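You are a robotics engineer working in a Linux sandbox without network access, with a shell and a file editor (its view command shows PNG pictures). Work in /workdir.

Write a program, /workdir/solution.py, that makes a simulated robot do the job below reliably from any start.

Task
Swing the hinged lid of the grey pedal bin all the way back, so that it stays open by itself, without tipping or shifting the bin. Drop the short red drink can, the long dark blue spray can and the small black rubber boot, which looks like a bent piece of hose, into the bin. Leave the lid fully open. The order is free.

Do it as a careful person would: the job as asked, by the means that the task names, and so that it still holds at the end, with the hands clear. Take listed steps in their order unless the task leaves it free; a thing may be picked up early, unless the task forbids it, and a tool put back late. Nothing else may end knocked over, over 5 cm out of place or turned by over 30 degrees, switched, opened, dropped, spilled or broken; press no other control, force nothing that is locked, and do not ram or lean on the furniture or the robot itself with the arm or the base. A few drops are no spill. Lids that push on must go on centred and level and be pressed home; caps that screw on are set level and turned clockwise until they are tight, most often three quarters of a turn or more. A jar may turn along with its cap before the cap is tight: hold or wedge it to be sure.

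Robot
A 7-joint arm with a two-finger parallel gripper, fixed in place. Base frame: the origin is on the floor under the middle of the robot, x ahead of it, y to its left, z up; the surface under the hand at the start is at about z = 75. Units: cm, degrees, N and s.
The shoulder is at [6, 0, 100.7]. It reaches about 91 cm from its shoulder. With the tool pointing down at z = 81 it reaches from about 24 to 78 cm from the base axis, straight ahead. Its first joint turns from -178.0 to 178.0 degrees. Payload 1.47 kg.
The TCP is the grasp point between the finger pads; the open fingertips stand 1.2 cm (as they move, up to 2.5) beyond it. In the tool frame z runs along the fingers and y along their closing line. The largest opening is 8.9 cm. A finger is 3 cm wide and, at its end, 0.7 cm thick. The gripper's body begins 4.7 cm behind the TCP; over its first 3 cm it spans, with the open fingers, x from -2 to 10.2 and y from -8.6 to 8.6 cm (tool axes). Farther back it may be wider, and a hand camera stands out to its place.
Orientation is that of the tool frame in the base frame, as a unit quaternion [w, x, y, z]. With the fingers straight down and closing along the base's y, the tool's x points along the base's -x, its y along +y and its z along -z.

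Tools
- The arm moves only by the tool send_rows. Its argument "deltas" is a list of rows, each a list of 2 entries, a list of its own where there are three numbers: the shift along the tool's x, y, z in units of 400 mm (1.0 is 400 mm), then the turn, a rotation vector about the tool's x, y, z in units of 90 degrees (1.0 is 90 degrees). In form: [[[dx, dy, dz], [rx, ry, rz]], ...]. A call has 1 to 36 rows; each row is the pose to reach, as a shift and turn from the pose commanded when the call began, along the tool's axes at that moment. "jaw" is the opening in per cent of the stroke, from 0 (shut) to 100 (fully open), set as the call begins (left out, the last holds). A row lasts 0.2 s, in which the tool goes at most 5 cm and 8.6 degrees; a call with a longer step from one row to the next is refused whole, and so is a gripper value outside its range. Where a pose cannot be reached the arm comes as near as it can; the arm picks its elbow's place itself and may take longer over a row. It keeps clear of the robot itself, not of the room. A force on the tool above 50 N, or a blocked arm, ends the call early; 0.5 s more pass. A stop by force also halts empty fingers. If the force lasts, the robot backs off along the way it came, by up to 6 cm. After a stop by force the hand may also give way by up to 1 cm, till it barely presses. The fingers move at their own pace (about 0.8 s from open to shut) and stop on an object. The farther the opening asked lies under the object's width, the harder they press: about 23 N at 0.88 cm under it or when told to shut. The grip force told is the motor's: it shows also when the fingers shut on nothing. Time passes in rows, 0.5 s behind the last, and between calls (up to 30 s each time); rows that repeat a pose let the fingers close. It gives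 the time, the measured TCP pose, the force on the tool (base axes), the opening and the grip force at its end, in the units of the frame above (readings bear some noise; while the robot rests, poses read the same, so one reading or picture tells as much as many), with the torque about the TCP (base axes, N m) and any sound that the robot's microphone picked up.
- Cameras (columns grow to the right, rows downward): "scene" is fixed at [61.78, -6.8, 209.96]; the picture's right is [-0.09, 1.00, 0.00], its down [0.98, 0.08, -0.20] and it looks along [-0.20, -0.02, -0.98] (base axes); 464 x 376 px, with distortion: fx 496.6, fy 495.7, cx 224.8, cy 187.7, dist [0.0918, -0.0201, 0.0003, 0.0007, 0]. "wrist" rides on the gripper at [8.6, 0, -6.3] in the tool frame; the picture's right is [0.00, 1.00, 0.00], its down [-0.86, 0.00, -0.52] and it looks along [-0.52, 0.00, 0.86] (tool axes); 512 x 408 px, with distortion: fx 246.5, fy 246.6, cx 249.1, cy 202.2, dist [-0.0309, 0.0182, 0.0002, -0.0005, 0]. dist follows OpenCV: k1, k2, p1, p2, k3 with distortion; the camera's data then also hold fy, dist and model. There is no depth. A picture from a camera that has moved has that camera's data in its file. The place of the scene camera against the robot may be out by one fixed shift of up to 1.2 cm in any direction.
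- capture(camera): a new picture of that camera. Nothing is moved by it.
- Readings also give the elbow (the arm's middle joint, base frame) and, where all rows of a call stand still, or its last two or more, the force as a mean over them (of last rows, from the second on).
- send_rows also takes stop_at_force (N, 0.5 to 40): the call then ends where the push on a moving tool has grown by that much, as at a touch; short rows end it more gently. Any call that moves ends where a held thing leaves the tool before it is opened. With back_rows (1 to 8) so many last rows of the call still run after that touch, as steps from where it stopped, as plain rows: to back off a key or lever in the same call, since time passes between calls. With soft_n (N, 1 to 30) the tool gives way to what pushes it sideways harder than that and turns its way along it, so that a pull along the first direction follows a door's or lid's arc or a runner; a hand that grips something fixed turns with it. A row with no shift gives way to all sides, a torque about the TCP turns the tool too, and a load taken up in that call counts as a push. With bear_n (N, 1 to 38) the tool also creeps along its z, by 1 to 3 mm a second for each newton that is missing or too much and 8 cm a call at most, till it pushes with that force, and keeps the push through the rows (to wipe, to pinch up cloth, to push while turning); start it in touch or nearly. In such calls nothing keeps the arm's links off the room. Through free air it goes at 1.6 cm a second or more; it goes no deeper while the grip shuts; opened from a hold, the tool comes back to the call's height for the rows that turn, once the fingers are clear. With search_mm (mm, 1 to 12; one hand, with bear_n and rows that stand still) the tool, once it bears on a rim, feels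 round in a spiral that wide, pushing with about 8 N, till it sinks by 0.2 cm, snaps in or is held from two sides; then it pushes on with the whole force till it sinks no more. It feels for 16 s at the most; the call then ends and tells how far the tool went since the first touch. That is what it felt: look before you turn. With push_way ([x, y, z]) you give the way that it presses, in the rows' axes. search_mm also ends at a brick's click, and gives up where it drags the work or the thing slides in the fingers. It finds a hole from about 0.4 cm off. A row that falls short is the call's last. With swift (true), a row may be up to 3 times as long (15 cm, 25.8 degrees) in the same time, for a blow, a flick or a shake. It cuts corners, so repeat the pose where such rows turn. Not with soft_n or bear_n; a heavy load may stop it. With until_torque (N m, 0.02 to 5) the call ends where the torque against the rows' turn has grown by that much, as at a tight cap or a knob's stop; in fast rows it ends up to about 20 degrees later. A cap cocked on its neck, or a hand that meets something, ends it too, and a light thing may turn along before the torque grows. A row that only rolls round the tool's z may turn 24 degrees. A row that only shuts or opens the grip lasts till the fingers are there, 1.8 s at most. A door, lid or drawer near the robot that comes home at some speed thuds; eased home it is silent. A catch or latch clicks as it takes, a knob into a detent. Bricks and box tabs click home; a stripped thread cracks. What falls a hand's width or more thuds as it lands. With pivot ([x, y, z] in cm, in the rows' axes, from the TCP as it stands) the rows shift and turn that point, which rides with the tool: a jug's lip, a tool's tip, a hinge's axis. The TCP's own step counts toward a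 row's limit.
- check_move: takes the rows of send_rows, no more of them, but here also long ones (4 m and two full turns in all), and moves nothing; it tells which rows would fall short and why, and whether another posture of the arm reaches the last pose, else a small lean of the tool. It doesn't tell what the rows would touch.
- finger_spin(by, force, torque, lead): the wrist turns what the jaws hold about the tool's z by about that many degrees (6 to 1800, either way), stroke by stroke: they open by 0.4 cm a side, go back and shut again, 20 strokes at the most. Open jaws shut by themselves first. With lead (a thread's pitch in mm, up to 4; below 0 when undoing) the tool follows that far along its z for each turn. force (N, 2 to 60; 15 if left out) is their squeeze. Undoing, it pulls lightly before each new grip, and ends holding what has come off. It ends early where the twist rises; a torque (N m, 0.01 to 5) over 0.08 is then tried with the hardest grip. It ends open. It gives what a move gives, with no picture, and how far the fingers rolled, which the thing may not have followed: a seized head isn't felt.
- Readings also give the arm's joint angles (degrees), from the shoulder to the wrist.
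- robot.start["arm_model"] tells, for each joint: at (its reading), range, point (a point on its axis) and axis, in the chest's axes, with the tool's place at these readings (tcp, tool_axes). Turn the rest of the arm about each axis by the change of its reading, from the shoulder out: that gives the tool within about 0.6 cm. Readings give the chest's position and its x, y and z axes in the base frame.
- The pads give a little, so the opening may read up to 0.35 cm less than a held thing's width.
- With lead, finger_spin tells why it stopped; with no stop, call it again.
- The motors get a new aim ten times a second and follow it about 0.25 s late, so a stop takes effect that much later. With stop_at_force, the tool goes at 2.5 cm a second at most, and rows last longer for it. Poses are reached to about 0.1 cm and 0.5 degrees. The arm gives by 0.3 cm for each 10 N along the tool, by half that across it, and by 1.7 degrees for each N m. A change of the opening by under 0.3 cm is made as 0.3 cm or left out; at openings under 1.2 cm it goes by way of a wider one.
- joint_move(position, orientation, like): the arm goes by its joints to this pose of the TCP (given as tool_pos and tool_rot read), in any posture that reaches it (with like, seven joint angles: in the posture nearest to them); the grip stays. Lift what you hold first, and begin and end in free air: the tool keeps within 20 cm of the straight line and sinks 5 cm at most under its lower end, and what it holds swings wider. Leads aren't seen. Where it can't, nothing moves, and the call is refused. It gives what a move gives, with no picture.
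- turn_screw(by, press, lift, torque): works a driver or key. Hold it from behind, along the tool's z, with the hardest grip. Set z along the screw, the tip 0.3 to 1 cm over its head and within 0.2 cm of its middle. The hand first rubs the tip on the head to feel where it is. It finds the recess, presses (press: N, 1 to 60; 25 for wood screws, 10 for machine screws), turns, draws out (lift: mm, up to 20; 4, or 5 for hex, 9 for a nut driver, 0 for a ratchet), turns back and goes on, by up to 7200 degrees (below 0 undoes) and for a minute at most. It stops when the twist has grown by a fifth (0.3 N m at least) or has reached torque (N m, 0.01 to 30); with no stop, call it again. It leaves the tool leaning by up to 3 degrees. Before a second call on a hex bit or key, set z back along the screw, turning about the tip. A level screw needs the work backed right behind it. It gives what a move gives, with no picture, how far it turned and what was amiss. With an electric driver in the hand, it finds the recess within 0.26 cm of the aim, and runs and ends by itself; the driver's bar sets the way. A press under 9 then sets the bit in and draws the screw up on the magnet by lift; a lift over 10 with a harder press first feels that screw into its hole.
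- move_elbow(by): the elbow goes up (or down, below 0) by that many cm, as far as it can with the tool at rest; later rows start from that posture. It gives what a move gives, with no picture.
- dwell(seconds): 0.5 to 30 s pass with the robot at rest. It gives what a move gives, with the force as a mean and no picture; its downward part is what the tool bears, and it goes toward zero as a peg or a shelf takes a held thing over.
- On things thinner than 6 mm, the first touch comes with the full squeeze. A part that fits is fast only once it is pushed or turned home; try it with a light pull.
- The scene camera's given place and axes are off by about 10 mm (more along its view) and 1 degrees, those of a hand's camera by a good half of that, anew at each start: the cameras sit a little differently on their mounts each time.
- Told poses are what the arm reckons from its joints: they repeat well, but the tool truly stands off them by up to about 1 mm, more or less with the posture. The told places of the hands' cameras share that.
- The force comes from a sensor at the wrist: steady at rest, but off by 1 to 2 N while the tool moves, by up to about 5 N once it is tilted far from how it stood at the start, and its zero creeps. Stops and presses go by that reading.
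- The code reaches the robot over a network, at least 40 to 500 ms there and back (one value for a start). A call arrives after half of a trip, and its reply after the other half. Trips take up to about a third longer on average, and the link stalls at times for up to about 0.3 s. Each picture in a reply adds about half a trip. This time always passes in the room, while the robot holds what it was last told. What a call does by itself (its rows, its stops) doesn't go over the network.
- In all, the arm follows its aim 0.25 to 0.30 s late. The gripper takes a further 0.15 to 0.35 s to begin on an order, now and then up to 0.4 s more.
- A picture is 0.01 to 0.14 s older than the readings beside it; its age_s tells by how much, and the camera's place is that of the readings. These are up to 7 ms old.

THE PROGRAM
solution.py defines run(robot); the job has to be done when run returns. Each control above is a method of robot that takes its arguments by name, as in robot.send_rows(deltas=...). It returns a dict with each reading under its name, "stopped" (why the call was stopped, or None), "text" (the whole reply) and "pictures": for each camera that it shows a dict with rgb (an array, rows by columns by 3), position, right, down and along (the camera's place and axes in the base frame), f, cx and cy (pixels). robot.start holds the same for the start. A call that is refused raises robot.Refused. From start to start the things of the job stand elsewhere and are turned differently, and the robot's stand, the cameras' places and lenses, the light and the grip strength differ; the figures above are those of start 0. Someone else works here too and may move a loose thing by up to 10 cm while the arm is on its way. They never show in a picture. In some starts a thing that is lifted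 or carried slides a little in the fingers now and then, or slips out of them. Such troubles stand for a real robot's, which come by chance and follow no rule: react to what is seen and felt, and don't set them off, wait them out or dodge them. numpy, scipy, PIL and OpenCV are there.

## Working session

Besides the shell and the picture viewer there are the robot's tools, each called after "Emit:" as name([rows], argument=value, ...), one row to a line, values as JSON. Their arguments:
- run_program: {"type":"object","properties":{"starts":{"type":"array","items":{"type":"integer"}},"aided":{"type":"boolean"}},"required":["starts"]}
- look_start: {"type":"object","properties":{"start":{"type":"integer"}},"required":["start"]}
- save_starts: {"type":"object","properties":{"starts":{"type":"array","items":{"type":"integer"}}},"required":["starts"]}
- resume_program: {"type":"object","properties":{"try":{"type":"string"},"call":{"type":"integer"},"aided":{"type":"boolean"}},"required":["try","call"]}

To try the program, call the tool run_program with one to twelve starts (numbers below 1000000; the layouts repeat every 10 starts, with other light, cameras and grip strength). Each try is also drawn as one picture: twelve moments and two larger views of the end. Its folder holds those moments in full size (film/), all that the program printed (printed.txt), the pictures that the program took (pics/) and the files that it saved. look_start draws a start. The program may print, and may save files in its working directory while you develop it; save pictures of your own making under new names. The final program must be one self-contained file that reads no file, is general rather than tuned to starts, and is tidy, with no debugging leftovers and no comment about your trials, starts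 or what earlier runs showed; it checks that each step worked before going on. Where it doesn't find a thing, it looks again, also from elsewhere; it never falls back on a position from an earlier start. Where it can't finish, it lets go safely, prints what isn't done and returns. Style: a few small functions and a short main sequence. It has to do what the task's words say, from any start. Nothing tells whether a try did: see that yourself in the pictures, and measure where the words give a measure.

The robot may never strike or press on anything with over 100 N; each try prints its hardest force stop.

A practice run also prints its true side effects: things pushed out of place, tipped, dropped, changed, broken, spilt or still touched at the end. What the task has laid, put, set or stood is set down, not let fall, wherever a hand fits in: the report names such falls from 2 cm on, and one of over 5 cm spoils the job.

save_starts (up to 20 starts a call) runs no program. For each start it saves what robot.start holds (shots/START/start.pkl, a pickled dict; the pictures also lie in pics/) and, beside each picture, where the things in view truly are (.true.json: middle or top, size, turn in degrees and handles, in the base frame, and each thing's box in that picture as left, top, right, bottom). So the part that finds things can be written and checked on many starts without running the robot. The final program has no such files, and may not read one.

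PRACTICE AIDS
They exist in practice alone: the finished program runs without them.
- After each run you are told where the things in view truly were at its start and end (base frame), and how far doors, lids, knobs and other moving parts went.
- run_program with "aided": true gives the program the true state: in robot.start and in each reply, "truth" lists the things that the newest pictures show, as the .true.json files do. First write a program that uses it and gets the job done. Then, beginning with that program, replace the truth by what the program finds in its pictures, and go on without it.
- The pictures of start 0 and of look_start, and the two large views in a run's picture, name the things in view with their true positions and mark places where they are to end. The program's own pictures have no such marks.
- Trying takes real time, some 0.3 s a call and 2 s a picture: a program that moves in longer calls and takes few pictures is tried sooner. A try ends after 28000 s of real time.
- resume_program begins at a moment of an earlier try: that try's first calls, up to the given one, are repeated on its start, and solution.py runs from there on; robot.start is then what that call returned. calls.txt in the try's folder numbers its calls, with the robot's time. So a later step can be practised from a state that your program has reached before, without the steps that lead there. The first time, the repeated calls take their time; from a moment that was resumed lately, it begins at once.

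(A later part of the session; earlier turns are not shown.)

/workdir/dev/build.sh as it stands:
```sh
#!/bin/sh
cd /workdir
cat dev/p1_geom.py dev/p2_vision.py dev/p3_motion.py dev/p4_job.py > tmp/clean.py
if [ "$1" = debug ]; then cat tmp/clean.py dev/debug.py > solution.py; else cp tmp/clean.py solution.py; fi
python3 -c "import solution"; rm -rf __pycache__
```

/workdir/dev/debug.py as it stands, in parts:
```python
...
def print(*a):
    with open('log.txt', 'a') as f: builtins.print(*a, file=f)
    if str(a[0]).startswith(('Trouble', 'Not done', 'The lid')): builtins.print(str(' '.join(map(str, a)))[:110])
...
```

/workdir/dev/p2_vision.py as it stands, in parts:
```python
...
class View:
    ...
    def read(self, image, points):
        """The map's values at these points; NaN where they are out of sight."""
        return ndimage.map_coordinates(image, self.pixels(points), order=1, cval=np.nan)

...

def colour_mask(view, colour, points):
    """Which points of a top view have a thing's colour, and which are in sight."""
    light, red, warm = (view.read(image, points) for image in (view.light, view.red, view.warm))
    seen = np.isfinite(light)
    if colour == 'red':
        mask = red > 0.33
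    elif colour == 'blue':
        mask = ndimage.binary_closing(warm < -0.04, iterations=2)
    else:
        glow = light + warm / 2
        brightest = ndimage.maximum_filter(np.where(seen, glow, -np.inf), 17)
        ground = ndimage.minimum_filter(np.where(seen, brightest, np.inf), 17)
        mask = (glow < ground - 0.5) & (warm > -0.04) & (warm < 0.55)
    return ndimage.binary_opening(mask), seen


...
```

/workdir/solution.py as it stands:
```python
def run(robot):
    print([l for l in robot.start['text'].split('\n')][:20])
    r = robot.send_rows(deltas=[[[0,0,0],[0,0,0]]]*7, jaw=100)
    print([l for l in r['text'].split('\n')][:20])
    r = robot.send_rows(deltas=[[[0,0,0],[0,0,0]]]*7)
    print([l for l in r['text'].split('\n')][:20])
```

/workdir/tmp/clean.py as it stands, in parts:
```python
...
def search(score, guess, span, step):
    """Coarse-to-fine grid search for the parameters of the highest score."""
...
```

Emit:
resume_program(try="024_start138", call=83)

```text
start 138: the program ran to its end; ended at 158 s after 2 calls; force stops 0; side effects: none; picture: runs/025_start138/film.png
truly, at the start (base frame, cm): pedal bin lid middle [56.5, 21.1, 111.3], turned to -0.0 degrees (shut 0.0, open 94.0); drink can middle [31.1, 23.6, 78.2], turned -104.0 degrees; bent boot middle [18.6, 38.2, 76.4], turned -72.0 degrees; spray can middle [25.7, 54.7, 77.8], turned -52.0 degrees
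truly, at the end (base frame, cm): pedal bin lid middle [67.0, 31.7, 122.4], turned to 94.0 degrees (shut 0.0, open 94.0); drink can middle [61.1, 21.5, 80.6], turned -159.0 degrees; waste bin top [56.6, 21.2, 77.4], turned -45.0 degrees; bent boot middle [57.1, 15.9, 78.8], turned 144.0 degrees; spray can middle [25.7, 54.7, 77.8], turned -52.0 degrees; pedal bin middle [56.6, 21.2, 92.2], turned -45.0 degrees; pedal middle [46.0, 10.6, 78.9], turned to -0.0 degrees (shut 0.0, open 6.0)
truly, parts that move: pedal bin lid turns from 0 (shut) to 94 (open) degrees: -0 at the start, -0 to 94 on the way, 94 at the end; pedal turns from 0 (shut) to 6 (open) degrees: -0 at the start, -0 to -0 on the way, -0 at the end
['clock: 153.0', 'tool_pos: [57.0, 19.54, 111.47]', 'tool_rot: [-0.15, 0.849, 0.366, 0.35]', 'force: [-0.1, 0.5, -0.5]', 'ft_torque: [-0.07, -0.02, -0.04]', 'finger_gap: 2.48', 'grasp_force: 27.7', 'joint angles: [49.7, -15.1, -30.9, 123.8, 25.0, 31.4, -46.7]', 'elbow: [5.92, -4.2, 130.2]', "joints allow a turn about the tool's z of: [230.0, -190.0]", 'chest position: [-0.0, -0.01, 100.71]', 'chest axes: [[1.0, 0.0, 0.0], [0.0, 1.0, 0.0], [0.0, 0.0, 1.0]]']
['clock: 155.8', 'tool_pos: [57.01, 19.55, 111.52]', 'tool_rot: [-0.15, 0.849, 0.365, 0.351]', 'force: [0.0, 0.4, 0.2]', 'mean force: [-0.01, 0.43, 0.04]', 'ft_torque: [-0.07, -0.01, -0.03]', 'finger_gap: 8.88', 'grasp_force: 0.0', 'joint angles: [49.6, -15.1, -30.9, 123.8, 25.0, 31.4, -46.7]', 'elbow: [5.92, -4.2, 130.2]', "joints allow a turn about the tool's z of: [230.0, -190.0]", 'chest position: [-0.0, -0.01, 100.71]', 'chest axes: [[1.0, 0.0, 0.0], [0.0, 1.0, 0.0], [0.0, 0.0, 1.0]]']
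['clock: 157.9', 'tool_pos: [57.01, 19.55, 111.52]', 'tool_rot: [-0.15, 0.849, 0.365, 0.351]', 'force: [-0.1, 0.4, 0.1]', 'mean force: [0.01, 0.37, 0.18]', 'ft_torque: [-0.07, -0.02, -0.04]', 'finger_gap: 8.88', 'grasp_force: 0.1', 'joint angles: [49.6, -15.1, -30.9, 123.8, 25.0, 31.4, -46.7]', 'elbow: [5.92, -4.2, 130.2]', "joints allow a turn about the tool's z of: [230.0, -190.0]", 'chest position: [-0.0, -0.01, 100.71]', 'chest axes: [[1.0, 0.0, 0.0], [0.0, 1.0, 0.0], [0.0, 0.0, 1.0]]']
```

```bash
cd /workdir && python3 - <<'E'
p='dev/p2_vision.py'; s=open(p).read()
s=s.replace('''def colour_mask(view, colour, points):
''','''def enclosed(mask):
    """A mask with each of its patches filled out to a convex one."""
    filled = np.uint8(mask)
    for outline in cv2.findContours(filled, cv2.RETR_EXTERNAL, cv2.CHAIN_APPROX_SIMPLE)[0]:
        cv2.fillConvexPoly(filled, cv2.convexHull(outline), 1)
    return filled > 0


def colour_mask(view, colour, points):
''')
s=s.replace('''    """Which points of a top view have a thing's colour, and which are in sight."""
''','''    """Which points of a top view have a thing's colour, and which are in sight. Black within red does not count."""
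''')
s=s.replace('''(warm > -0.04) & (warm < 0.55)
''','''(warm > -0.04) & (warm < 0.55) & ~enclosed(red > 0.33)
''')
open(p,'w').write(s)
E
dev/build.sh; (python3 tmp/t_all.py 200 runs/023_start83 runs/022_start88 2>&1 | cut -c1-900) & (python3 tmp/t_all.py 200 runs/021_* runs/015_* 2>&1 | cut -c1-900); wait
for f in runs/021_*/log.txt; do echo $f $(grep -c thud $f) $(grep ' inside' $f | awk '{printf "%s ", $3}'); done
```

```text
281 snaps 82 true finds; false 0 []
missed though in full sight 1 [('022_88_25', 'boot')]
303 snaps 406 true finds; false 0 []
missed though in full sight 0 []
runs/021_start118/log.txt 3 0.142 0.188 0.0 0.327
runs/021_start70/log.txt 3 0.118 0.33 0.542
runs/021_start71/log.txt 4 0.133 0.391 0.009 0.385
runs/021_start72/log.txt 3 0.0 0.139 0.336 0.124
runs/021_start73/log.txt 3 0.139 0.276 0.233
runs/021_start74/log.txt 3 0.0 0.182 0.291 0.297
runs/021_start75/log.txt 3 0.127 0.215 0.397
runs/021_start76/log.txt 3 0.136 0.27 0.324
runs/021_start77/log.txt 3 0.127 0.306 0.509
runs/021_start79/log.txt 3 0.464 0.679 0.455
```

```bash
cd /workdir && for f in runs/022_*/log.txt runs/023_*/log.txt; do echo $f thuds $(grep -c thud $f) fell_in: $(grep -B1 ' fell_in' $f | grep -v '^--' | awk '/inside/{printf "%s ", $3} /fell_in/{printf "%s; ", $3}'); done; echo; for d in runs/024_*; do echo $d $(grep -c capture $d/calls.txt); done; echo; grep -h thud runs/0*/log.txt | grep -o "\['[^]]*\]$" | sort | uniq -c | sort -rn | head
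```

```text
runs/022_start84/log.txt thuds 4 fell_in: 0.118 True; 0.339 True;
runs/022_start86/log.txt thuds 3 fell_in: 0.094 True; 0.264 True;
runs/022_start88/log.txt thuds 3 fell_in: 0.145 True; 0.364 True;
runs/022_start89/log.txt thuds 3 fell_in: 0.124 True; 0.212 True;
runs/023_start80/log.txt thuds 3 fell_in: 0.133 True; 0.388 True; 0.361 True;
runs/023_start83/log.txt thuds 3 fell_in: 0.124 True; 0.297 True;
runs/023_start94/log.txt thuds 3 fell_in: 0.13 True; 0.218 True; 0.479 True;
runs/023_start96/log.txt thuds 3 fell_in: 0.124 True; 0.227 True; 0.309 True;
runs/023_start98/log.txt thuds 3 fell_in: 0.121 True; 0.318 True; 0.348 True;
runs/023_start99/log.txt thuds 3 fell_in: 0.115 True; 0.258 True; 0.288 True;

runs/024_start130 19
runs/024_start131 20
runs/024_start132 19
runs/024_start133 20
runs/024_start134 20
runs/024_start135 27
runs/024_start136 27
runs/024_start137 32
runs/024_start138 147
runs/024_start139 19

    169 ['heard: thud']
     14 ['heard: thud, thud']
     13 ['heard: thud', 'stopped: the held thing left the tool; the commanded pose is now the measured one']
```

```bash
cd /workdir && dev/build.sh debug && cat >> solution.py <<'E'
_lg = let_go
def let_go(arm, room):
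    _lg(arm, room); return False
E
```

```text
(no output)
```

Emit:
run_program(starts=[138,83,84,86,88,89], aided=true)

```text
start 138: the program ran to its end; ended at 316 s after 183 calls; force stops 0; side effects: none; picture: runs/026_start138/film.png
truly, at the start (base frame, cm): pedal bin lid middle [56.5, 21.1, 111.3], turned to -0.0 degrees (shut 0.0, open 94.0); drink can middle [31.1, 23.6, 78.2], turned -104.0 degrees; bent boot middle [18.6, 38.2, 76.4], turned -72.0 degrees; spray can middle [25.7, 54.7, 77.8], turned -52.0 degrees
truly, at the end (base frame, cm): pedal bin lid middle [67.0, 31.7, 122.4], turned to 94.0 degrees (shut 0.0, open 94.0); drink can middle [54.8, 27.2, 80.6], turned -174.0 degrees; waste bin top [56.6, 21.2, 77.4], turned -45.0 degrees; bent boot middle [61.3, 24.5, 78.8], turned 13.0 degrees; spray can middle [52.5, 17.0, 88.1], turned 49.0 degrees
truly, parts that move: pedal bin lid turns from 0 (shut) to 94 (open) degrees: -0 at the start, -0 to 94 on the way, 94 at the end; pedal turns from 0 (shut) to 6 (open) degrees: -0 at the start, -0 to -0 on the way, -0 at the end

start 83: the program ran to its end; ended at 328 s after 194 calls; force stops 0; side effects: none; picture: runs/026_start83/film.png
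truly, at the start (base frame, cm): pedal bin lid middle [54.9, -25.0, 111.3], turned to -0.0 degrees (shut 0.0, open 94.0); drink can middle [46.9, 4.8, 78.2], turned -8.0 degrees; bent boot middle [42.6, 25.6, 76.4], turned 153.0 degrees; spray can middle [71.0, 5.7, 77.8], turned 178.0 degrees
truly, at the end (base frame, cm): pedal bin lid middle [69.8, -25.0, 122.4], turned to 94.0 degrees (shut 0.0, open 94.0); drink can middle [62.8, -25.3, 80.5], turned -90.0 degrees; bent boot middle [56.1, -32.3, 80.7], turned -100.0 degrees; spray can middle [56.5, -21.7, 87.8], turned -90.0 degrees
truly, parts that move: pedal bin lid turns from 0 (shut) to 94 (open) degrees: -0 at the start, -0 to 94 on the way, 94 at the end; pedal turns from 0 (shut) to 6 (open) degrees: -0 at the start, -0 to -0 on the way, -0 at the end

start 84: the program ran to its end; ended at 370 s after 212 calls; force stops 0; side effects: none; picture: runs/026_start84/film.png
truly, at the start (base frame, cm): pedal bin lid middle [28.2, -56.5, 111.3], turned to -0.0 degrees (shut 0.0, open 94.0); drink can middle [44.8, -25.6, 78.2], turned -111.0 degrees; bent boot middle [63.1, -20.9, 76.4], turned 111.0 degrees; spray can middle [58.1, -57.2, 77.8], turned 136.0 degrees
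truly, at the end (base frame, cm): pedal bin lid middle [38.7, -67.0, 122.4], turned to 94.0 degrees (shut 0.0, open 94.0); drink can middle [27.2, -50.4, 80.7], turned 66.0 degrees; bent boot middle [20.8, -58.0, 78.8], turned 72.0 degrees; spray can middle [31.4, -57.1, 87.3], turned -176.0 degrees
truly, parts that move: pedal bin lid turns from 0 (shut) to 94 (open) degrees: -0 at the start, -0 to 94 on the way, 94 at the end; pedal turns from 0 (shut) to 6 (open) degrees: -0 at the start, -0 to -0 on the way, -0 at the end

start 86: the program ran to its end; ended at 347 s after 188 calls; force stops 0; side effects: none; picture: runs/026_start86/film.png
truly, at the start (base frame, cm): pedal bin lid middle [59.9, -15.0, 111.3], turned to -0.0 degrees (shut 0.0, open 94.0); drink can middle [57.4, 13.2, 78.2], turned 36.0 degrees; bent boot middle [65.5, 41.4, 76.4], turned -178.0 degrees; spray can middle [80.0, 10.3, 77.8], turned -148.0 degrees
truly, at the end (base frame, cm): pedal bin lid middle [74.8, -15.0, 122.4], turned to 94.0 degrees (shut 0.0, open 94.0); drink can middle [66.6, -17.4, 80.6], turned -30.0 degrees; bent boot middle [51.5, -14.7, 81.7], turned 8.0 degrees; spray can middle [62.0, -15.7, 86.5], turned 170.0 degrees
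truly, parts that move: pedal bin lid turns from 0 (shut) to 94 (open) degrees: -0 at the start, -0 to 94 on the way, 94 at the end; pedal turns from 0 (shut) to 6 (open) degrees: -0 at the start, -0 to -0 on the way, -0 at the end

start 88: the program ran to its end; ended at 319 s after 179 calls; force stops 0; side effects: none; picture: runs/026_start88/film.png
truly, at the start (base frame, cm): pedal bin lid middle [56.5, 21.1, 111.3], turned to -0.0 degrees (shut 0.0, open 94.0); drink can middle [31.1, 23.6, 78.2], turned -104.0 degrees; bent boot middle [18.6, 38.2, 76.4], turned -72.0 degrees; spray can middle [25.7, 54.7, 77.8], turned -52.0 degrees
truly, at the end (base frame, cm): pedal bin lid middle [67.0, 31.7, 122.4], turned to 94.0 degrees (shut 0.0, open 94.0); drink can middle [63.4, 24.2, 80.5], turned -151.0 degrees; bent boot middle [50.2, 17.9, 79.0], turned 61.0 degrees; spray can middle [57.3, 20.9, 80.2], turned 131.0 degrees
truly, parts that move: pedal bin lid turns from 0 (shut) to 94 (open) degrees: -0 at the start, -0 to 94 on the way, 94 at the end; pedal turns from 0 (shut) to 6 (open) degrees: -0 at the start, -0 to -0 on the way, -0 at the end

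start 89: the program ran to its end; ended at 345 s after 188 calls; force stops 0; side effects: none; picture: runs/026_start89/film.png
truly, at the start (base frame, cm): pedal bin lid middle [60.0, 24.7, 111.3], turned to -0.0 degrees (shut 0.0, open 94.0); drink can middle [44.8, 38.0, 78.2], turned 71.0 degrees; bent boot middle [27.9, 55.7, 76.4], turned -82.0 degrees; spray can middle [62.2, 51.9, 77.8], turned 41.0 degrees
truly, at the end (base frame, cm): pedal bin lid middle [70.6, 35.2, 122.4], turned to 94.0 degrees (shut 0.0, open 94.0); drink can middle [62.1, 32.2, 80.6], turned -15.0 degrees; bent boot middle [62.2, 22.5, 78.8], turned -49.0 degrees; spray can middle [59.5, 24.2, 82.6], turned 19.0 degrees
truly, parts that move: pedal bin lid turns from 0 (shut) to 94 (open) degrees: -0 at the start, -0 to 94 on the way, 94 at the end; pedal turns from 0 (shut) to 6 (open) degrees: -0 at the start, -0 to -0 on the way, -0 at the end
```

```bash
cd /workdir && dev/build.sh && cmp solution.py tmp/clean.py && grep -n -i -E "truth|debug|pickle" solution.py; awk 'length>120' solution.py; wc -l solution.py; md5sum solution.py; cp solution.py tmp/solution_v3.py
```

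```text
765 solution.py
d48b1d92f93cab36fe79e2abf6bcd22e  solution.py
```

Emit:
run_program(starts=[140,141,142,143,144,145,146,147,148,149])

```text
start 140: the program ran to its end; ended at 203 s after 112 calls; force stops 0; side effects: none; picture: runs/027_start140/film.png
truly, at the start (base frame, cm): pedal bin lid middle [59.9, -25.0, 111.3], turned to -0.0 degrees (shut 0.0, open 94.0); drink can middle [41.4, 12.1, 78.2], turned 74.0 degrees; bent boot middle [53.3, 11.2, 76.4], turned 128.0 degrees; spray can middle [65.7, 19.2, 77.8], turned 73.0 degrees
truly, at the end (base frame, cm): pedal bin lid middle [74.8, -25.0, 122.4], turned to 94.0 degrees (shut 0.0, open 94.0); drink can middle [57.6, -17.7, 80.7], turned 73.0 degrees; bent boot middle [54.5, -26.5, 78.8], turned 26.0 degrees; spray can middle [59.3, -25.3, 82.7], turned 153.0 degrees
truly, parts that move: pedal bin lid turns from 0 (shut) to 94 (open) degrees: -0 at the start, -0 to 94 on the way, 94 at the end; pedal turns from 0 (shut) to 6 (open) degrees: -0 at the start, -0 to -0 on the way, -0 at the end

start 141: the program ran to its end; ended at 270 s after 124 calls; force stops 0; side effects: none; picture: runs/027_start141/film.png
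truly, at the start (base frame, cm): pedal bin lid middle [59.9, -15.0, 111.3], turned to -0.0 degrees (shut 0.0, open 94.0); drink can middle [59.8, 30.4, 78.2], turned 129.0 degrees; bent boot middle [44.6, 29.9, 76.4], turned -68.0 degrees; spray can middle [58.9, 6.2, 77.8], turned 16.0 degrees
truly, at the end (base frame, cm): pedal bin lid middle [74.8, -15.0, 122.4], turned to 94.0 degrees (shut 0.0, open 94.0); drink can middle [65.0, -20.0, 80.6], turned 153.0 degrees; waste bin top [60.0, -15.0, 77.4], turned -90.0 degrees; bent boot middle [56.7, -21.2, 80.4], turned -117.0 degrees; spray can middle [59.7, -12.8, 80.2], turned 5.0 degrees
truly, parts that move: pedal bin lid turns from 0 (shut) to 94 (open) degrees: -0 at the start, -0 to 94 on the way, 94 at the end; pedal turns from 0 (shut) to 6 (open) degrees: -0 at the start, -0 to -0 on the way, -0 at the end
Trouble with the spray can: it has moved.

start 142: the program ran to its end; ended at 386 s after 190 calls; force stops 0; side effects: none; picture: runs/027_start142/film.png
truly, at the start (base frame, cm): pedal bin lid middle [59.9, -20.0, 111.3], turned to -0.0 degrees (shut 0.0, open 94.0); drink can middle [45.4, 18.0, 78.2], turned 58.0 degrees; bent boot middle [61.2, 28.7, 76.4], turned 95.0 degrees; spray can middle [71.3, 0.0, 77.8], turned 164.0 degrees
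truly, at the end (base frame, cm): pedal bin lid middle [74.8, -20.0, 122.4], turned to 94.0 degrees (shut 0.0, open 94.0); drink can middle [56.9, -18.1, 80.7], turned -103.0 degrees; bent boot middle [63.9, -26.7, 78.8], turned 65.0 degrees; spray can middle [63.4, -23.3, 93.0], turned 139.0 degrees
truly, parts that move: pedal bin lid turns from 0 (shut) to 94 (open) degrees: -0 at the start, -0 to 94 on the way, 94 at the end; pedal turns from 0 (shut) to 6 (open) degrees: -0 at the start, -0 to -0 on the way, -0 at the end
Trouble with the boot: it is back on the table.
Trouble with the spray can: stopped in row 5: the held thing left the tool; the commanded pose is now the measured one.
Trouble with the boot: stopped in row 6: the held thing left the tool; the commanded pose is now the measured one.
Trouble with the spray can: stopped in row 5: the held thing left the tool; the commanded pose is now the measured one.

start 143: the program ran to its end; ended at 307 s after 151 calls; force stops 0; side effects: none; picture: runs/027_start143/film.png
truly, at the start (base frame, cm): pedal bin lid middle [54.9, -25.0, 111.3], turned to -0.0 degrees (shut 0.0, open 94.0); drink can middle [46.9, 4.8, 78.2], turned -8.0 degrees; bent boot middle [42.6, 25.6, 76.4], turned 153.0 degrees; spray can middle [71.0, 5.7, 77.8], turned 178.0 degrees
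truly, at the end (base frame, cm): pedal bin lid middle [69.8, -25.0, 122.4], turned to 94.0 degrees (shut 0.0, open 94.0); drink can middle [47.7, -28.4, 80.7], turned -80.0 degrees; waste bin top [55.0, -25.0, 77.4], turned -90.0 degrees; bent boot middle [56.8, -31.1, 78.8], turned 130.0 degrees; spray can middle [56.2, -23.0, 80.2], turned 150.0 degrees
truly, parts that move: pedal bin lid turns from 0 (shut) to 94 (open) degrees: -0 at the start, -0 to 94 on the way, 94 at the end; pedal turns from 0 (shut) to 6 (open) degrees: -0 at the start, -0 to -0 on the way, -0 at the end
Trouble with the drink can: it has moved.

start 144: the program ran to its end; ended at 226 s after 122 calls; force stops 0; side effects: none; picture: runs/027_start144/film.png
truly, at the start (base frame, cm): pedal bin lid middle [28.2, -56.5, 111.3], turned to -0.0 degrees (shut 0.0, open 94.0); drink can middle [44.8, -25.6, 78.2], turned -111.0 degrees; bent boot middle [63.1, -20.9, 76.4], turned 111.0 degrees; spray can middle [58.1, -57.2, 77.8], turned 136.0 degrees
truly, at the end (base frame, cm): pedal bin lid middle [38.7, -67.0, 122.4], turned to 94.0 degrees (shut 0.0, open 94.0); drink can middle [29.4, -64.2, 80.5], turned -83.0 degrees; waste bin top [28.3, -56.6, 77.4], turned -135.0 degrees; bent boot middle [23.3, -60.1, 78.8], turned 48.0 degrees; spray can middle [29.7, -54.7, 80.2], turned 140.0 degrees
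truly, parts that move: pedal bin lid turns from 0 (shut) to 94 (open) degrees: -0 at the start, -0 to 94 on the way, 94 at the end; pedal turns from 0 (shut) to 6 (open) degrees: -0 at the start, -0 to -0 on the way, -0 at the end

start 145: the program ran to its end; ended at 826 s after 541 calls; force stops 0; side effects: none; picture: runs/027_start145/film.png
truly, at the start (base frame, cm): pedal bin lid middle [59.9, -20.0, 111.3], turned to -0.0 degrees (shut 0.0, open 94.0); drink can middle [46.0, 0.1, 78.2], turned -178.0 degrees; bent boot middle [52.1, 44.3, 76.4], turned 113.0 degrees; spray can middle [64.9, 22.6, 77.8], turned -72.0 degrees
truly, at the end (base frame, cm): pedal bin lid middle [74.8, -20.0, 122.4], turned to 94.0 degrees (shut 0.0, open 94.0); drink can middle [18.6, 9.5, 7.7], turned 155.0 degrees; bent boot middle [60.9, -14.0, 80.1], turned -165.0 degrees; spray can middle [57.8, -19.3, 87.7], turned -32.0 degrees; pedal bin middle [60.0, -20.0, 92.2], turned -90.0 degrees; pedal middle [45.0, -20.0, 78.9], turned to -0.0 degrees (shut 0.0, open 6.0)
truly, parts that move: pedal bin lid turns from 0 (shut) to 94 (open) degrees: -0 at the start, -0 to 94 on the way, 94 at the end; pedal turns from 0 (shut) to 6 (open) degrees: -0 at the start, -0 to -0 on the way, -0 at the end
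Trouble with the drink can: it was lost on the way.
Trouble with the drink can: not found on the table.
Trouble with the drink can: not found on the table.
Trouble with the drink can: not found on the table.
Trouble with the drink can: not found on the table.
Trouble with the drink can: not found on the table.
Trouble with the drink can: not found on the table.
Trouble with the drink can: not found on the table.
Trouble with the drink can: not found on the table.
Trouble with the drink can: not found on the table.
Trouble with the drink can: not found on the table.
Trouble with the drink can: not found on the table.
Trouble with the drink can: not found on the table.
Trouble with the drink can: not found on the table.
Trouble with the drink can: not found on the table.
Trouble with the drink can: not found on the table.
Trouble with the drink can: not found on the table.
Not done: drink can

start 146: the program ran to its end; ended at 220 s after 116 calls; force stops 0; side effects: none; picture: runs/027_start146/film.png
truly, at the start (base frame, cm): pedal bin lid middle [59.9, -15.0, 111.3], turned to -0.0 degrees (shut 0.0, open 94.0); drink can middle [57.4, 13.2, 78.2], turned 36.0 degrees; bent boot middle [65.5, 41.4, 76.4], turned -178.0 degrees; spray can middle [80.0, 10.3, 77.8], turned -148.0 degrees
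truly, at the end (base frame, cm): pedal bin lid middle [74.8, -15.0, 122.4], turned to 94.0 degrees (shut 0.0, open 94.0); drink can middle [67.5, -17.0, 80.6], turned -18.0 degrees; bent boot middle [53.0, -20.3, 79.4], turned 113.0 degrees; spray can middle [58.1, -15.3, 80.2], turned 98.0 degrees
truly, parts that move: pedal bin lid turns from 0 (shut) to 94 (open) degrees: -0 at the start, -0 to 94 on the way, 94 at the end; pedal turns from 0 (shut) to 6 (open) degrees: -0 at the start, -0 to -0 on the way, -0 at the end

start 147: the program ran to its end; ended at 216 s after 119 calls; force stops 0; side effects: none; picture: runs/027_start147/film.png
truly, at the start (base frame, cm): pedal bin lid middle [59.9, -20.0, 111.3], turned to -0.0 degrees (shut 0.0, open 94.0); drink can middle [71.6, 2.0, 78.2], turned 78.0 degrees; bent boot middle [45.4, 28.5, 76.4], turned -83.0 degrees; spray can middle [59.1, 15.6, 77.8], turned -169.0 degrees
truly, at the end (base frame, cm): pedal bin lid middle [74.8, -20.0, 122.4], turned to 94.0 degrees (shut 0.0, open 94.0); drink can middle [61.4, -12.7, 80.5], turned -2.0 degrees; bent boot middle [58.9, -27.7, 78.8], turned -151.0 degrees; spray can middle [57.3, -19.3, 87.7], turned -30.0 degrees
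truly, parts that move: pedal bin lid turns from 0 (shut) to 94 (open) degrees: -0 at the start, -0 to 94 on the way, 94 at the end; pedal turns from 0 (shut) to 6 (open) degrees: -0 at the start, -0 to -0 on the way, -0 at the end

start 148: the program ran to its end; ended at 212 s after 110 calls; force stops 0; side effects: none; picture: runs/027_start148/film.png
truly, at the start (base frame, cm): pedal bin lid middle [56.5, 21.1, 111.3], turned to -0.0 degrees (shut 0.0, open 94.0); drink can middle [31.1, 23.6, 78.2], turned -104.0 degrees; bent boot middle [18.6, 38.2, 76.4], turned -72.0 degrees; spray can middle [25.7, 54.7, 77.8], turned -52.0 degrees
truly, at the end (base frame, cm): pedal bin lid middle [67.0, 31.7, 122.4], turned to 94.0 degrees (shut 0.0, open 94.0); drink can middle [54.3, 20.0, 80.7], turned -178.0 degrees; bent boot middle [59.2, 15.8, 80.1], turned 74.0 degrees; spray can middle [61.2, 24.1, 93.2], turned -150.0 degrees
truly, parts that move: pedal bin lid turns from 0 (shut) to 94 (open) degrees: -0 at the start, -0 to 94 on the way, 94 at the end; pedal turns from 0 (shut) to 6 (open) degrees: -0 at the start, -0 to -0 on the way, -0 at the end

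start 149: the program ran to its end; ended at 296 s after 134 calls; force stops 0; side effects: none; picture: runs/027_start149/film.png
truly, at the start (base frame, cm): pedal bin lid middle [60.0, 24.7, 111.3], turned to -0.0 degrees (shut 0.0, open 94.0); drink can middle [44.8, 38.0, 78.2], turned 71.0 degrees; bent boot middle [27.9, 55.7, 76.4], turned -82.0 degrees; spray can middle [62.2, 51.9, 77.8], turned 41.0 degrees
truly, at the end (base frame, cm): pedal bin lid middle [70.6, 35.2, 122.4], turned to 94.0 degrees (shut 0.0, open 94.0); drink can middle [67.1, 28.1, 80.5], turned 24.0 degrees; waste bin top [60.1, 24.8, 77.4], turned -45.0 degrees; bent boot middle [60.7, 31.9, 80.3], turned 94.0 degrees; spray can middle [60.3, 22.0, 82.8], turned 3.0 degrees
truly, parts that move: pedal bin lid turns from 0 (shut) to 94 (open) degrees: -0 at the start, -0 to 94 on the way, 94 at the end; pedal turns from 0 (shut) to 6 (open) degrees: -0 at the start, -0 to -0 on the way, -0 at the end
Trouble with the boot: stopped in row 6: the held thing left the tool; the commanded pose is now the measured one.
```

```bash
cd /workdir && sed -n 40,80p runs/027_start145/calls.txt | cut -c1-170; ls runs/027_start145/pics | grep png | head -20; cat runs/027_start145/printed.txt | head -5
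```

```text
40 62.1 s send_rows
41 63.4 s send_rows
42 66.3 s send_rows
43 68.4 s send_rows
44 69.8 s joint_move
45 71.1 s joint_move
46 71.2 s capture
47 73.0 s joint_move
48 73.2 s capture
49 76.3 s joint_move
50 76.5 s capture
51 80.7 s send_rows
52 80.8 s capture
53 84.2 s send_rows
54 86.9 s send_rows
55 88.8 s send_rows
56 92.4 s joint_move
57 94.5 s send_rows
58 97.6 s send_rows
59 99.7 s joint_move
60 99.8 s capture
61 102.9 s joint_move
62 103.0 s capture
63 105.2 s joint_move
64 105.4 s capture
65 107.8 s joint_move
66 109.2 s joint_move
67 109.4 s capture
68 112.4 s joint_move
69 112.6 s capture
70 116.2 s joint_move
71 118.2 s joint_move
72 119.3 s joint_move
73 119.5 s capture
74 122.1 s joint_move
75 122.2 s capture
76 126.2 s joint_move
77 127.5 s joint_move
78 129.2 s joint_move
79 130.9 s joint_move
80 131.1 s capture
000_scene.png
000_wrist.png
002_scene.png
008_wrist.png
012_wrist.png
055_wrist.png
058_wrist.png
060_wrist.png
063_wrist.png
074_wrist.png
077_wrist.png
079_wrist.png
083_wrist.png
085_wrist.png
090_wrist.png
092_wrist.png
098_wrist.png
101_wrist.png
104_wrist.png
108_wrist.png
Trouble with the drink can: it was lost on the way.
Trouble with the drink can: not found on the table.
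Trouble with the drink can: not found on the table.
Trouble with the drink can: not found on the table.
Trouble with the drink can: not found on the table.
```

View /workdir/runs/027_start145/film.png

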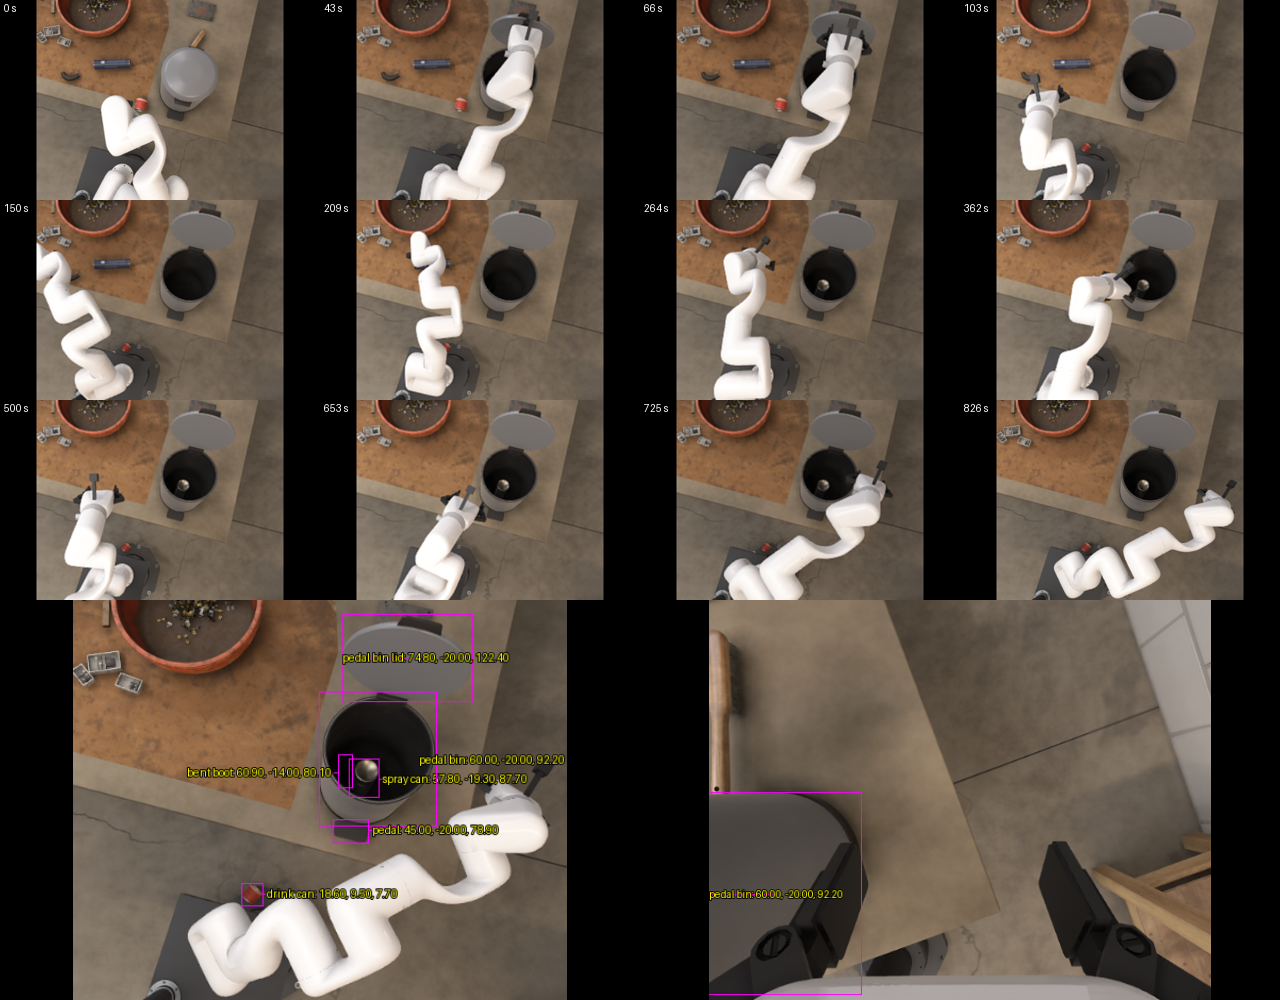

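```bash
cd /workdir && cat > solution.py <<'E'
def run(robot):
    print([l for l in robot.start['text'].split('\n') if not l.startswith(('chest','joints allow','elbow'))][:20])
    print(robot.start.get('truth'))
    r = robot.capture(camera='scene')
    r = robot.capture(camera='wrist')
E
```

```text
(no output)
```

Emit:
resume_program(try="027_start145", call=55)

```text
start 145: the program ran to its end; ended at 89 s after 2 calls; force stops 0; side effects: red can is still touched; picture: runs/028_start145/film.png
truly, at the start (base frame, cm): pedal bin lid middle [59.9, -20.0, 111.3], turned to -0.0 degrees (shut 0.0, open 94.0); drink can middle [46.0, 0.1, 78.2], turned -178.0 degrees; bent boot middle [52.1, 44.3, 76.4], turned 113.0 degrees; spray can middle [64.9, 22.6, 77.8], turned -72.0 degrees
truly, at the end (base frame, cm): pedal bin lid middle [74.8, -20.0, 122.4], turned to 94.0 degrees (shut 0.0, open 94.0); drink can middle [46.0, 0.2, 90.5], turned -178.0 degrees; waste bin top [60.0, -20.0, 77.4], turned -90.0 degrees; bent boot middle [52.1, 44.3, 76.4], turned 113.0 degrees; spray can middle [64.9, 22.6, 77.8], turned -72.0 degrees; pedal middle [45.0, -20.0, 78.9], turned to -0.0 degrees (shut 0.0, open 6.0); pedal bin middle [60.0, -20.0, 92.2], turned -90.0 degrees
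truly, parts that move: pedal bin lid turns from 0 (shut) to 94 (open) degrees: -0 at the start, -0 to 94 on the way, 94 at the end; pedal turns from 0 (shut) to 6 (open) degrees: -0 at the start, -0 to -0 on the way, -0 at the end
['clock: 88.8', 'tool_pos: [45.67, 0.31, 91.67]', 'tool_rot: [-0.001, 1.0, 0.017, -0.001]', 'force: [-0.2, -0.1, -0.3]', 'ft_torque: [0.02, -0.02, 0.0]', 'finger_gap: 6.28', 'grasp_force: 28.0', 'joint angles: [0.0, -10.3, 0.4, 136.7, 0.2, 53.7, -1.6]']
None
```

Emit:
resume_program(try="027_start145", call=56)

```text
start 145: the program ran to its end; ended at 93 s after 2 calls; force stops 0; side effects: red can is still touched; picture: runs/029_start145/film.png
truly, at the start (base frame, cm): pedal bin lid middle [59.9, -20.0, 111.3], turned to -0.0 degrees (shut 0.0, open 94.0); drink can middle [46.0, 0.1, 78.2], turned -178.0 degrees; bent boot middle [52.1, 44.3, 76.4], turned 113.0 degrees; spray can middle [64.9, 22.6, 77.8], turned -72.0 degrees
truly, at the end (base frame, cm): pedal bin lid middle [74.8, -20.0, 122.4], turned to 94.0 degrees (shut 0.0, open 94.0); drink can middle [49.2, 6.0, 105.6], turned -177.0 degrees; waste bin top [60.0, -20.0, 77.4], turned -90.0 degrees; bent boot middle [52.1, 44.3, 76.4], turned 113.0 degrees; spray can middle [64.9, 22.6, 77.8], turned -72.0 degrees; pedal bin middle [60.0, -20.0, 92.2], turned -90.0 degrees; pedal middle [45.0, -20.0, 78.9], turned to -0.0 degrees (shut 0.0, open 6.0)
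truly, parts that move: pedal bin lid turns from 0 (shut) to 94 (open) degrees: -0 at the start, -0 to 94 on the way, 94 at the end; pedal turns from 0 (shut) to 6 (open) degrees: -0 at the start, -0 to -0 on the way, -0 at the end
['clock: 92.8', 'tool_pos: [48.55, 6.07, 106.59]', 'tool_rot: [-0.007, 0.986, 0.025, 0.162]', 'force: [-0.3, 0.0, -0.2]', 'ft_torque: [0.0, -0.04, 0.0]', 'finger_gap: 6.28', 'grasp_force: 28.0', 'joint angles: [7.4, -24.1, 1.2, 130.1, -1.2, 55.3, 6.3]']
None
```

```bash
cd /workdir && cp tmp/solution_v3.py solution.py && cat > tmp/t_slips.py <<'E'
import glob,re,numpy as np,ast
for f in sorted(glob.glob('runs/*/log.txt')):
    L=open(f).read().split('\n')
    for i,l in enumerate(L):
        if l.startswith('   ') and 'left the tool' in l and ' p=' in l:
            p=np.array(re.search(r'p=\[([^\]]*)\]',l).group(1).split(),float)
            # which thing: last gap before
            g=[float(re.search(r'gap=([\d.]+)',x).group(1)) for x in L[max(0,i-8):i] if 'gap=' in x and ' p=' in x]
            g=[x for x in g if 1<x<8]
            if not g: continue
            name='bent ' if g[-1]<4 else 'spray' if g[-1]<5.9 else 'drink'
            end=None
            for x in L[i+1:i+200]:
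                if x.startswith('   cap'):
                    m=re.search(r"\('"+name+r"', (\[[^\]]*\])",x)
                    if m: end=np.array(ast.literal_eval(m.group(1))); break
            print(f[5:-8].ljust(14),name,l.split()[0],p,'h=%.0f'%(p[2]-78),end, None if end is None else 'd=%.0f'%np.linalg.norm((end-p)[:2]))
E
python3 tmp/t_slips.py
```

```text
012_start21    spray joint [ 56.6  10.5 116.6] h=39 [65.9  2.5 77.8] d=12
012_start27    bent  send_ [47.4 28.5 90.8] h=13 [48.3 27.8 77.7] d=1
012_start28    spray send_ [25.4 55.2 86.4] h=8 [26.7 55.8 77.8] d=1
013_start30    bent  send_ [51.6 10.5 89.3] h=11 [52.2 11.9 76.4] d=2
013_start30    spray joint [ 63.9  10.  112.3] h=34 [68.8  2.4 77.8] d=9
013_start34    bent  joint [ 36.8 -46.3 122. ] h=44 [ 43.4 -60.9  76.4] d=16
013_start35    spray send_ [64.8 23.  90.1] h=12 [65.  22.6 77.8] d=0
013_start35    spray joint [ 64.1  19.6 102.7] h=25 [70.4 17.4 77.8] d=7
013_start35    spray joint [ 65.5  12.9 114.7] h=37 [76.8 10.2 77.8] d=12
013_start36    bent  joint [ 58.9   3.3 120.4] h=42 [62.3  1.1 76.4] d=4
013_start36    spray send_ [76.9 11.3 89.6] h=12 [79.9  8.  77.8] d=4
013_start36    bent  send_ [63.1  5.4 82.5] h=4 [63.   1.9 76.4] d=4
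014_start34    bent  joint [ 40.2 -44.2 120.4] h=42 [ 51.4 -63.   76.4] d=22
014_start47    spray joint [59.3 16.  91.3] h=13 [59.1 15.8 77.8] d=0
015_start52    drink joint [ 51.1  10.7 106. ] h=28 [50.9 -4.2 78.2] d=15
015_start52    bent  joint [ 60.2  15.3 110. ] h=32 [62.4  8.3 76.4] d=7
015_start54    bent  send_ [ 61.2 -21.3  86.1] h=8 [ 62.9 -21.4  76.4] d=2
015_start54    spray joint [ 56.  -42.9 113. ] h=35 [ 62.4 -42.9  77.8] d=6
015_start59    bent  send_ [29.6 55.5 86.6] h=9 [27.8 56.6 76.4] d=2
015_start59    spray send_ [55.6 52.2 88.1] h=10 [63.  44.7 77.8] d=11
021_start118   spray send_ [25.5 54.6 91.2] h=13 [26.  54.5 77.8] d=1
021_start71    spray joint [ 58.4   8.8 118. ] h=40 [58.3  3.7 77.8] d=5
022_start84    bent  joint [ 51.1 -32.3 107.6] h=30 [ 56.2 -45.6  76.4] d=14
```

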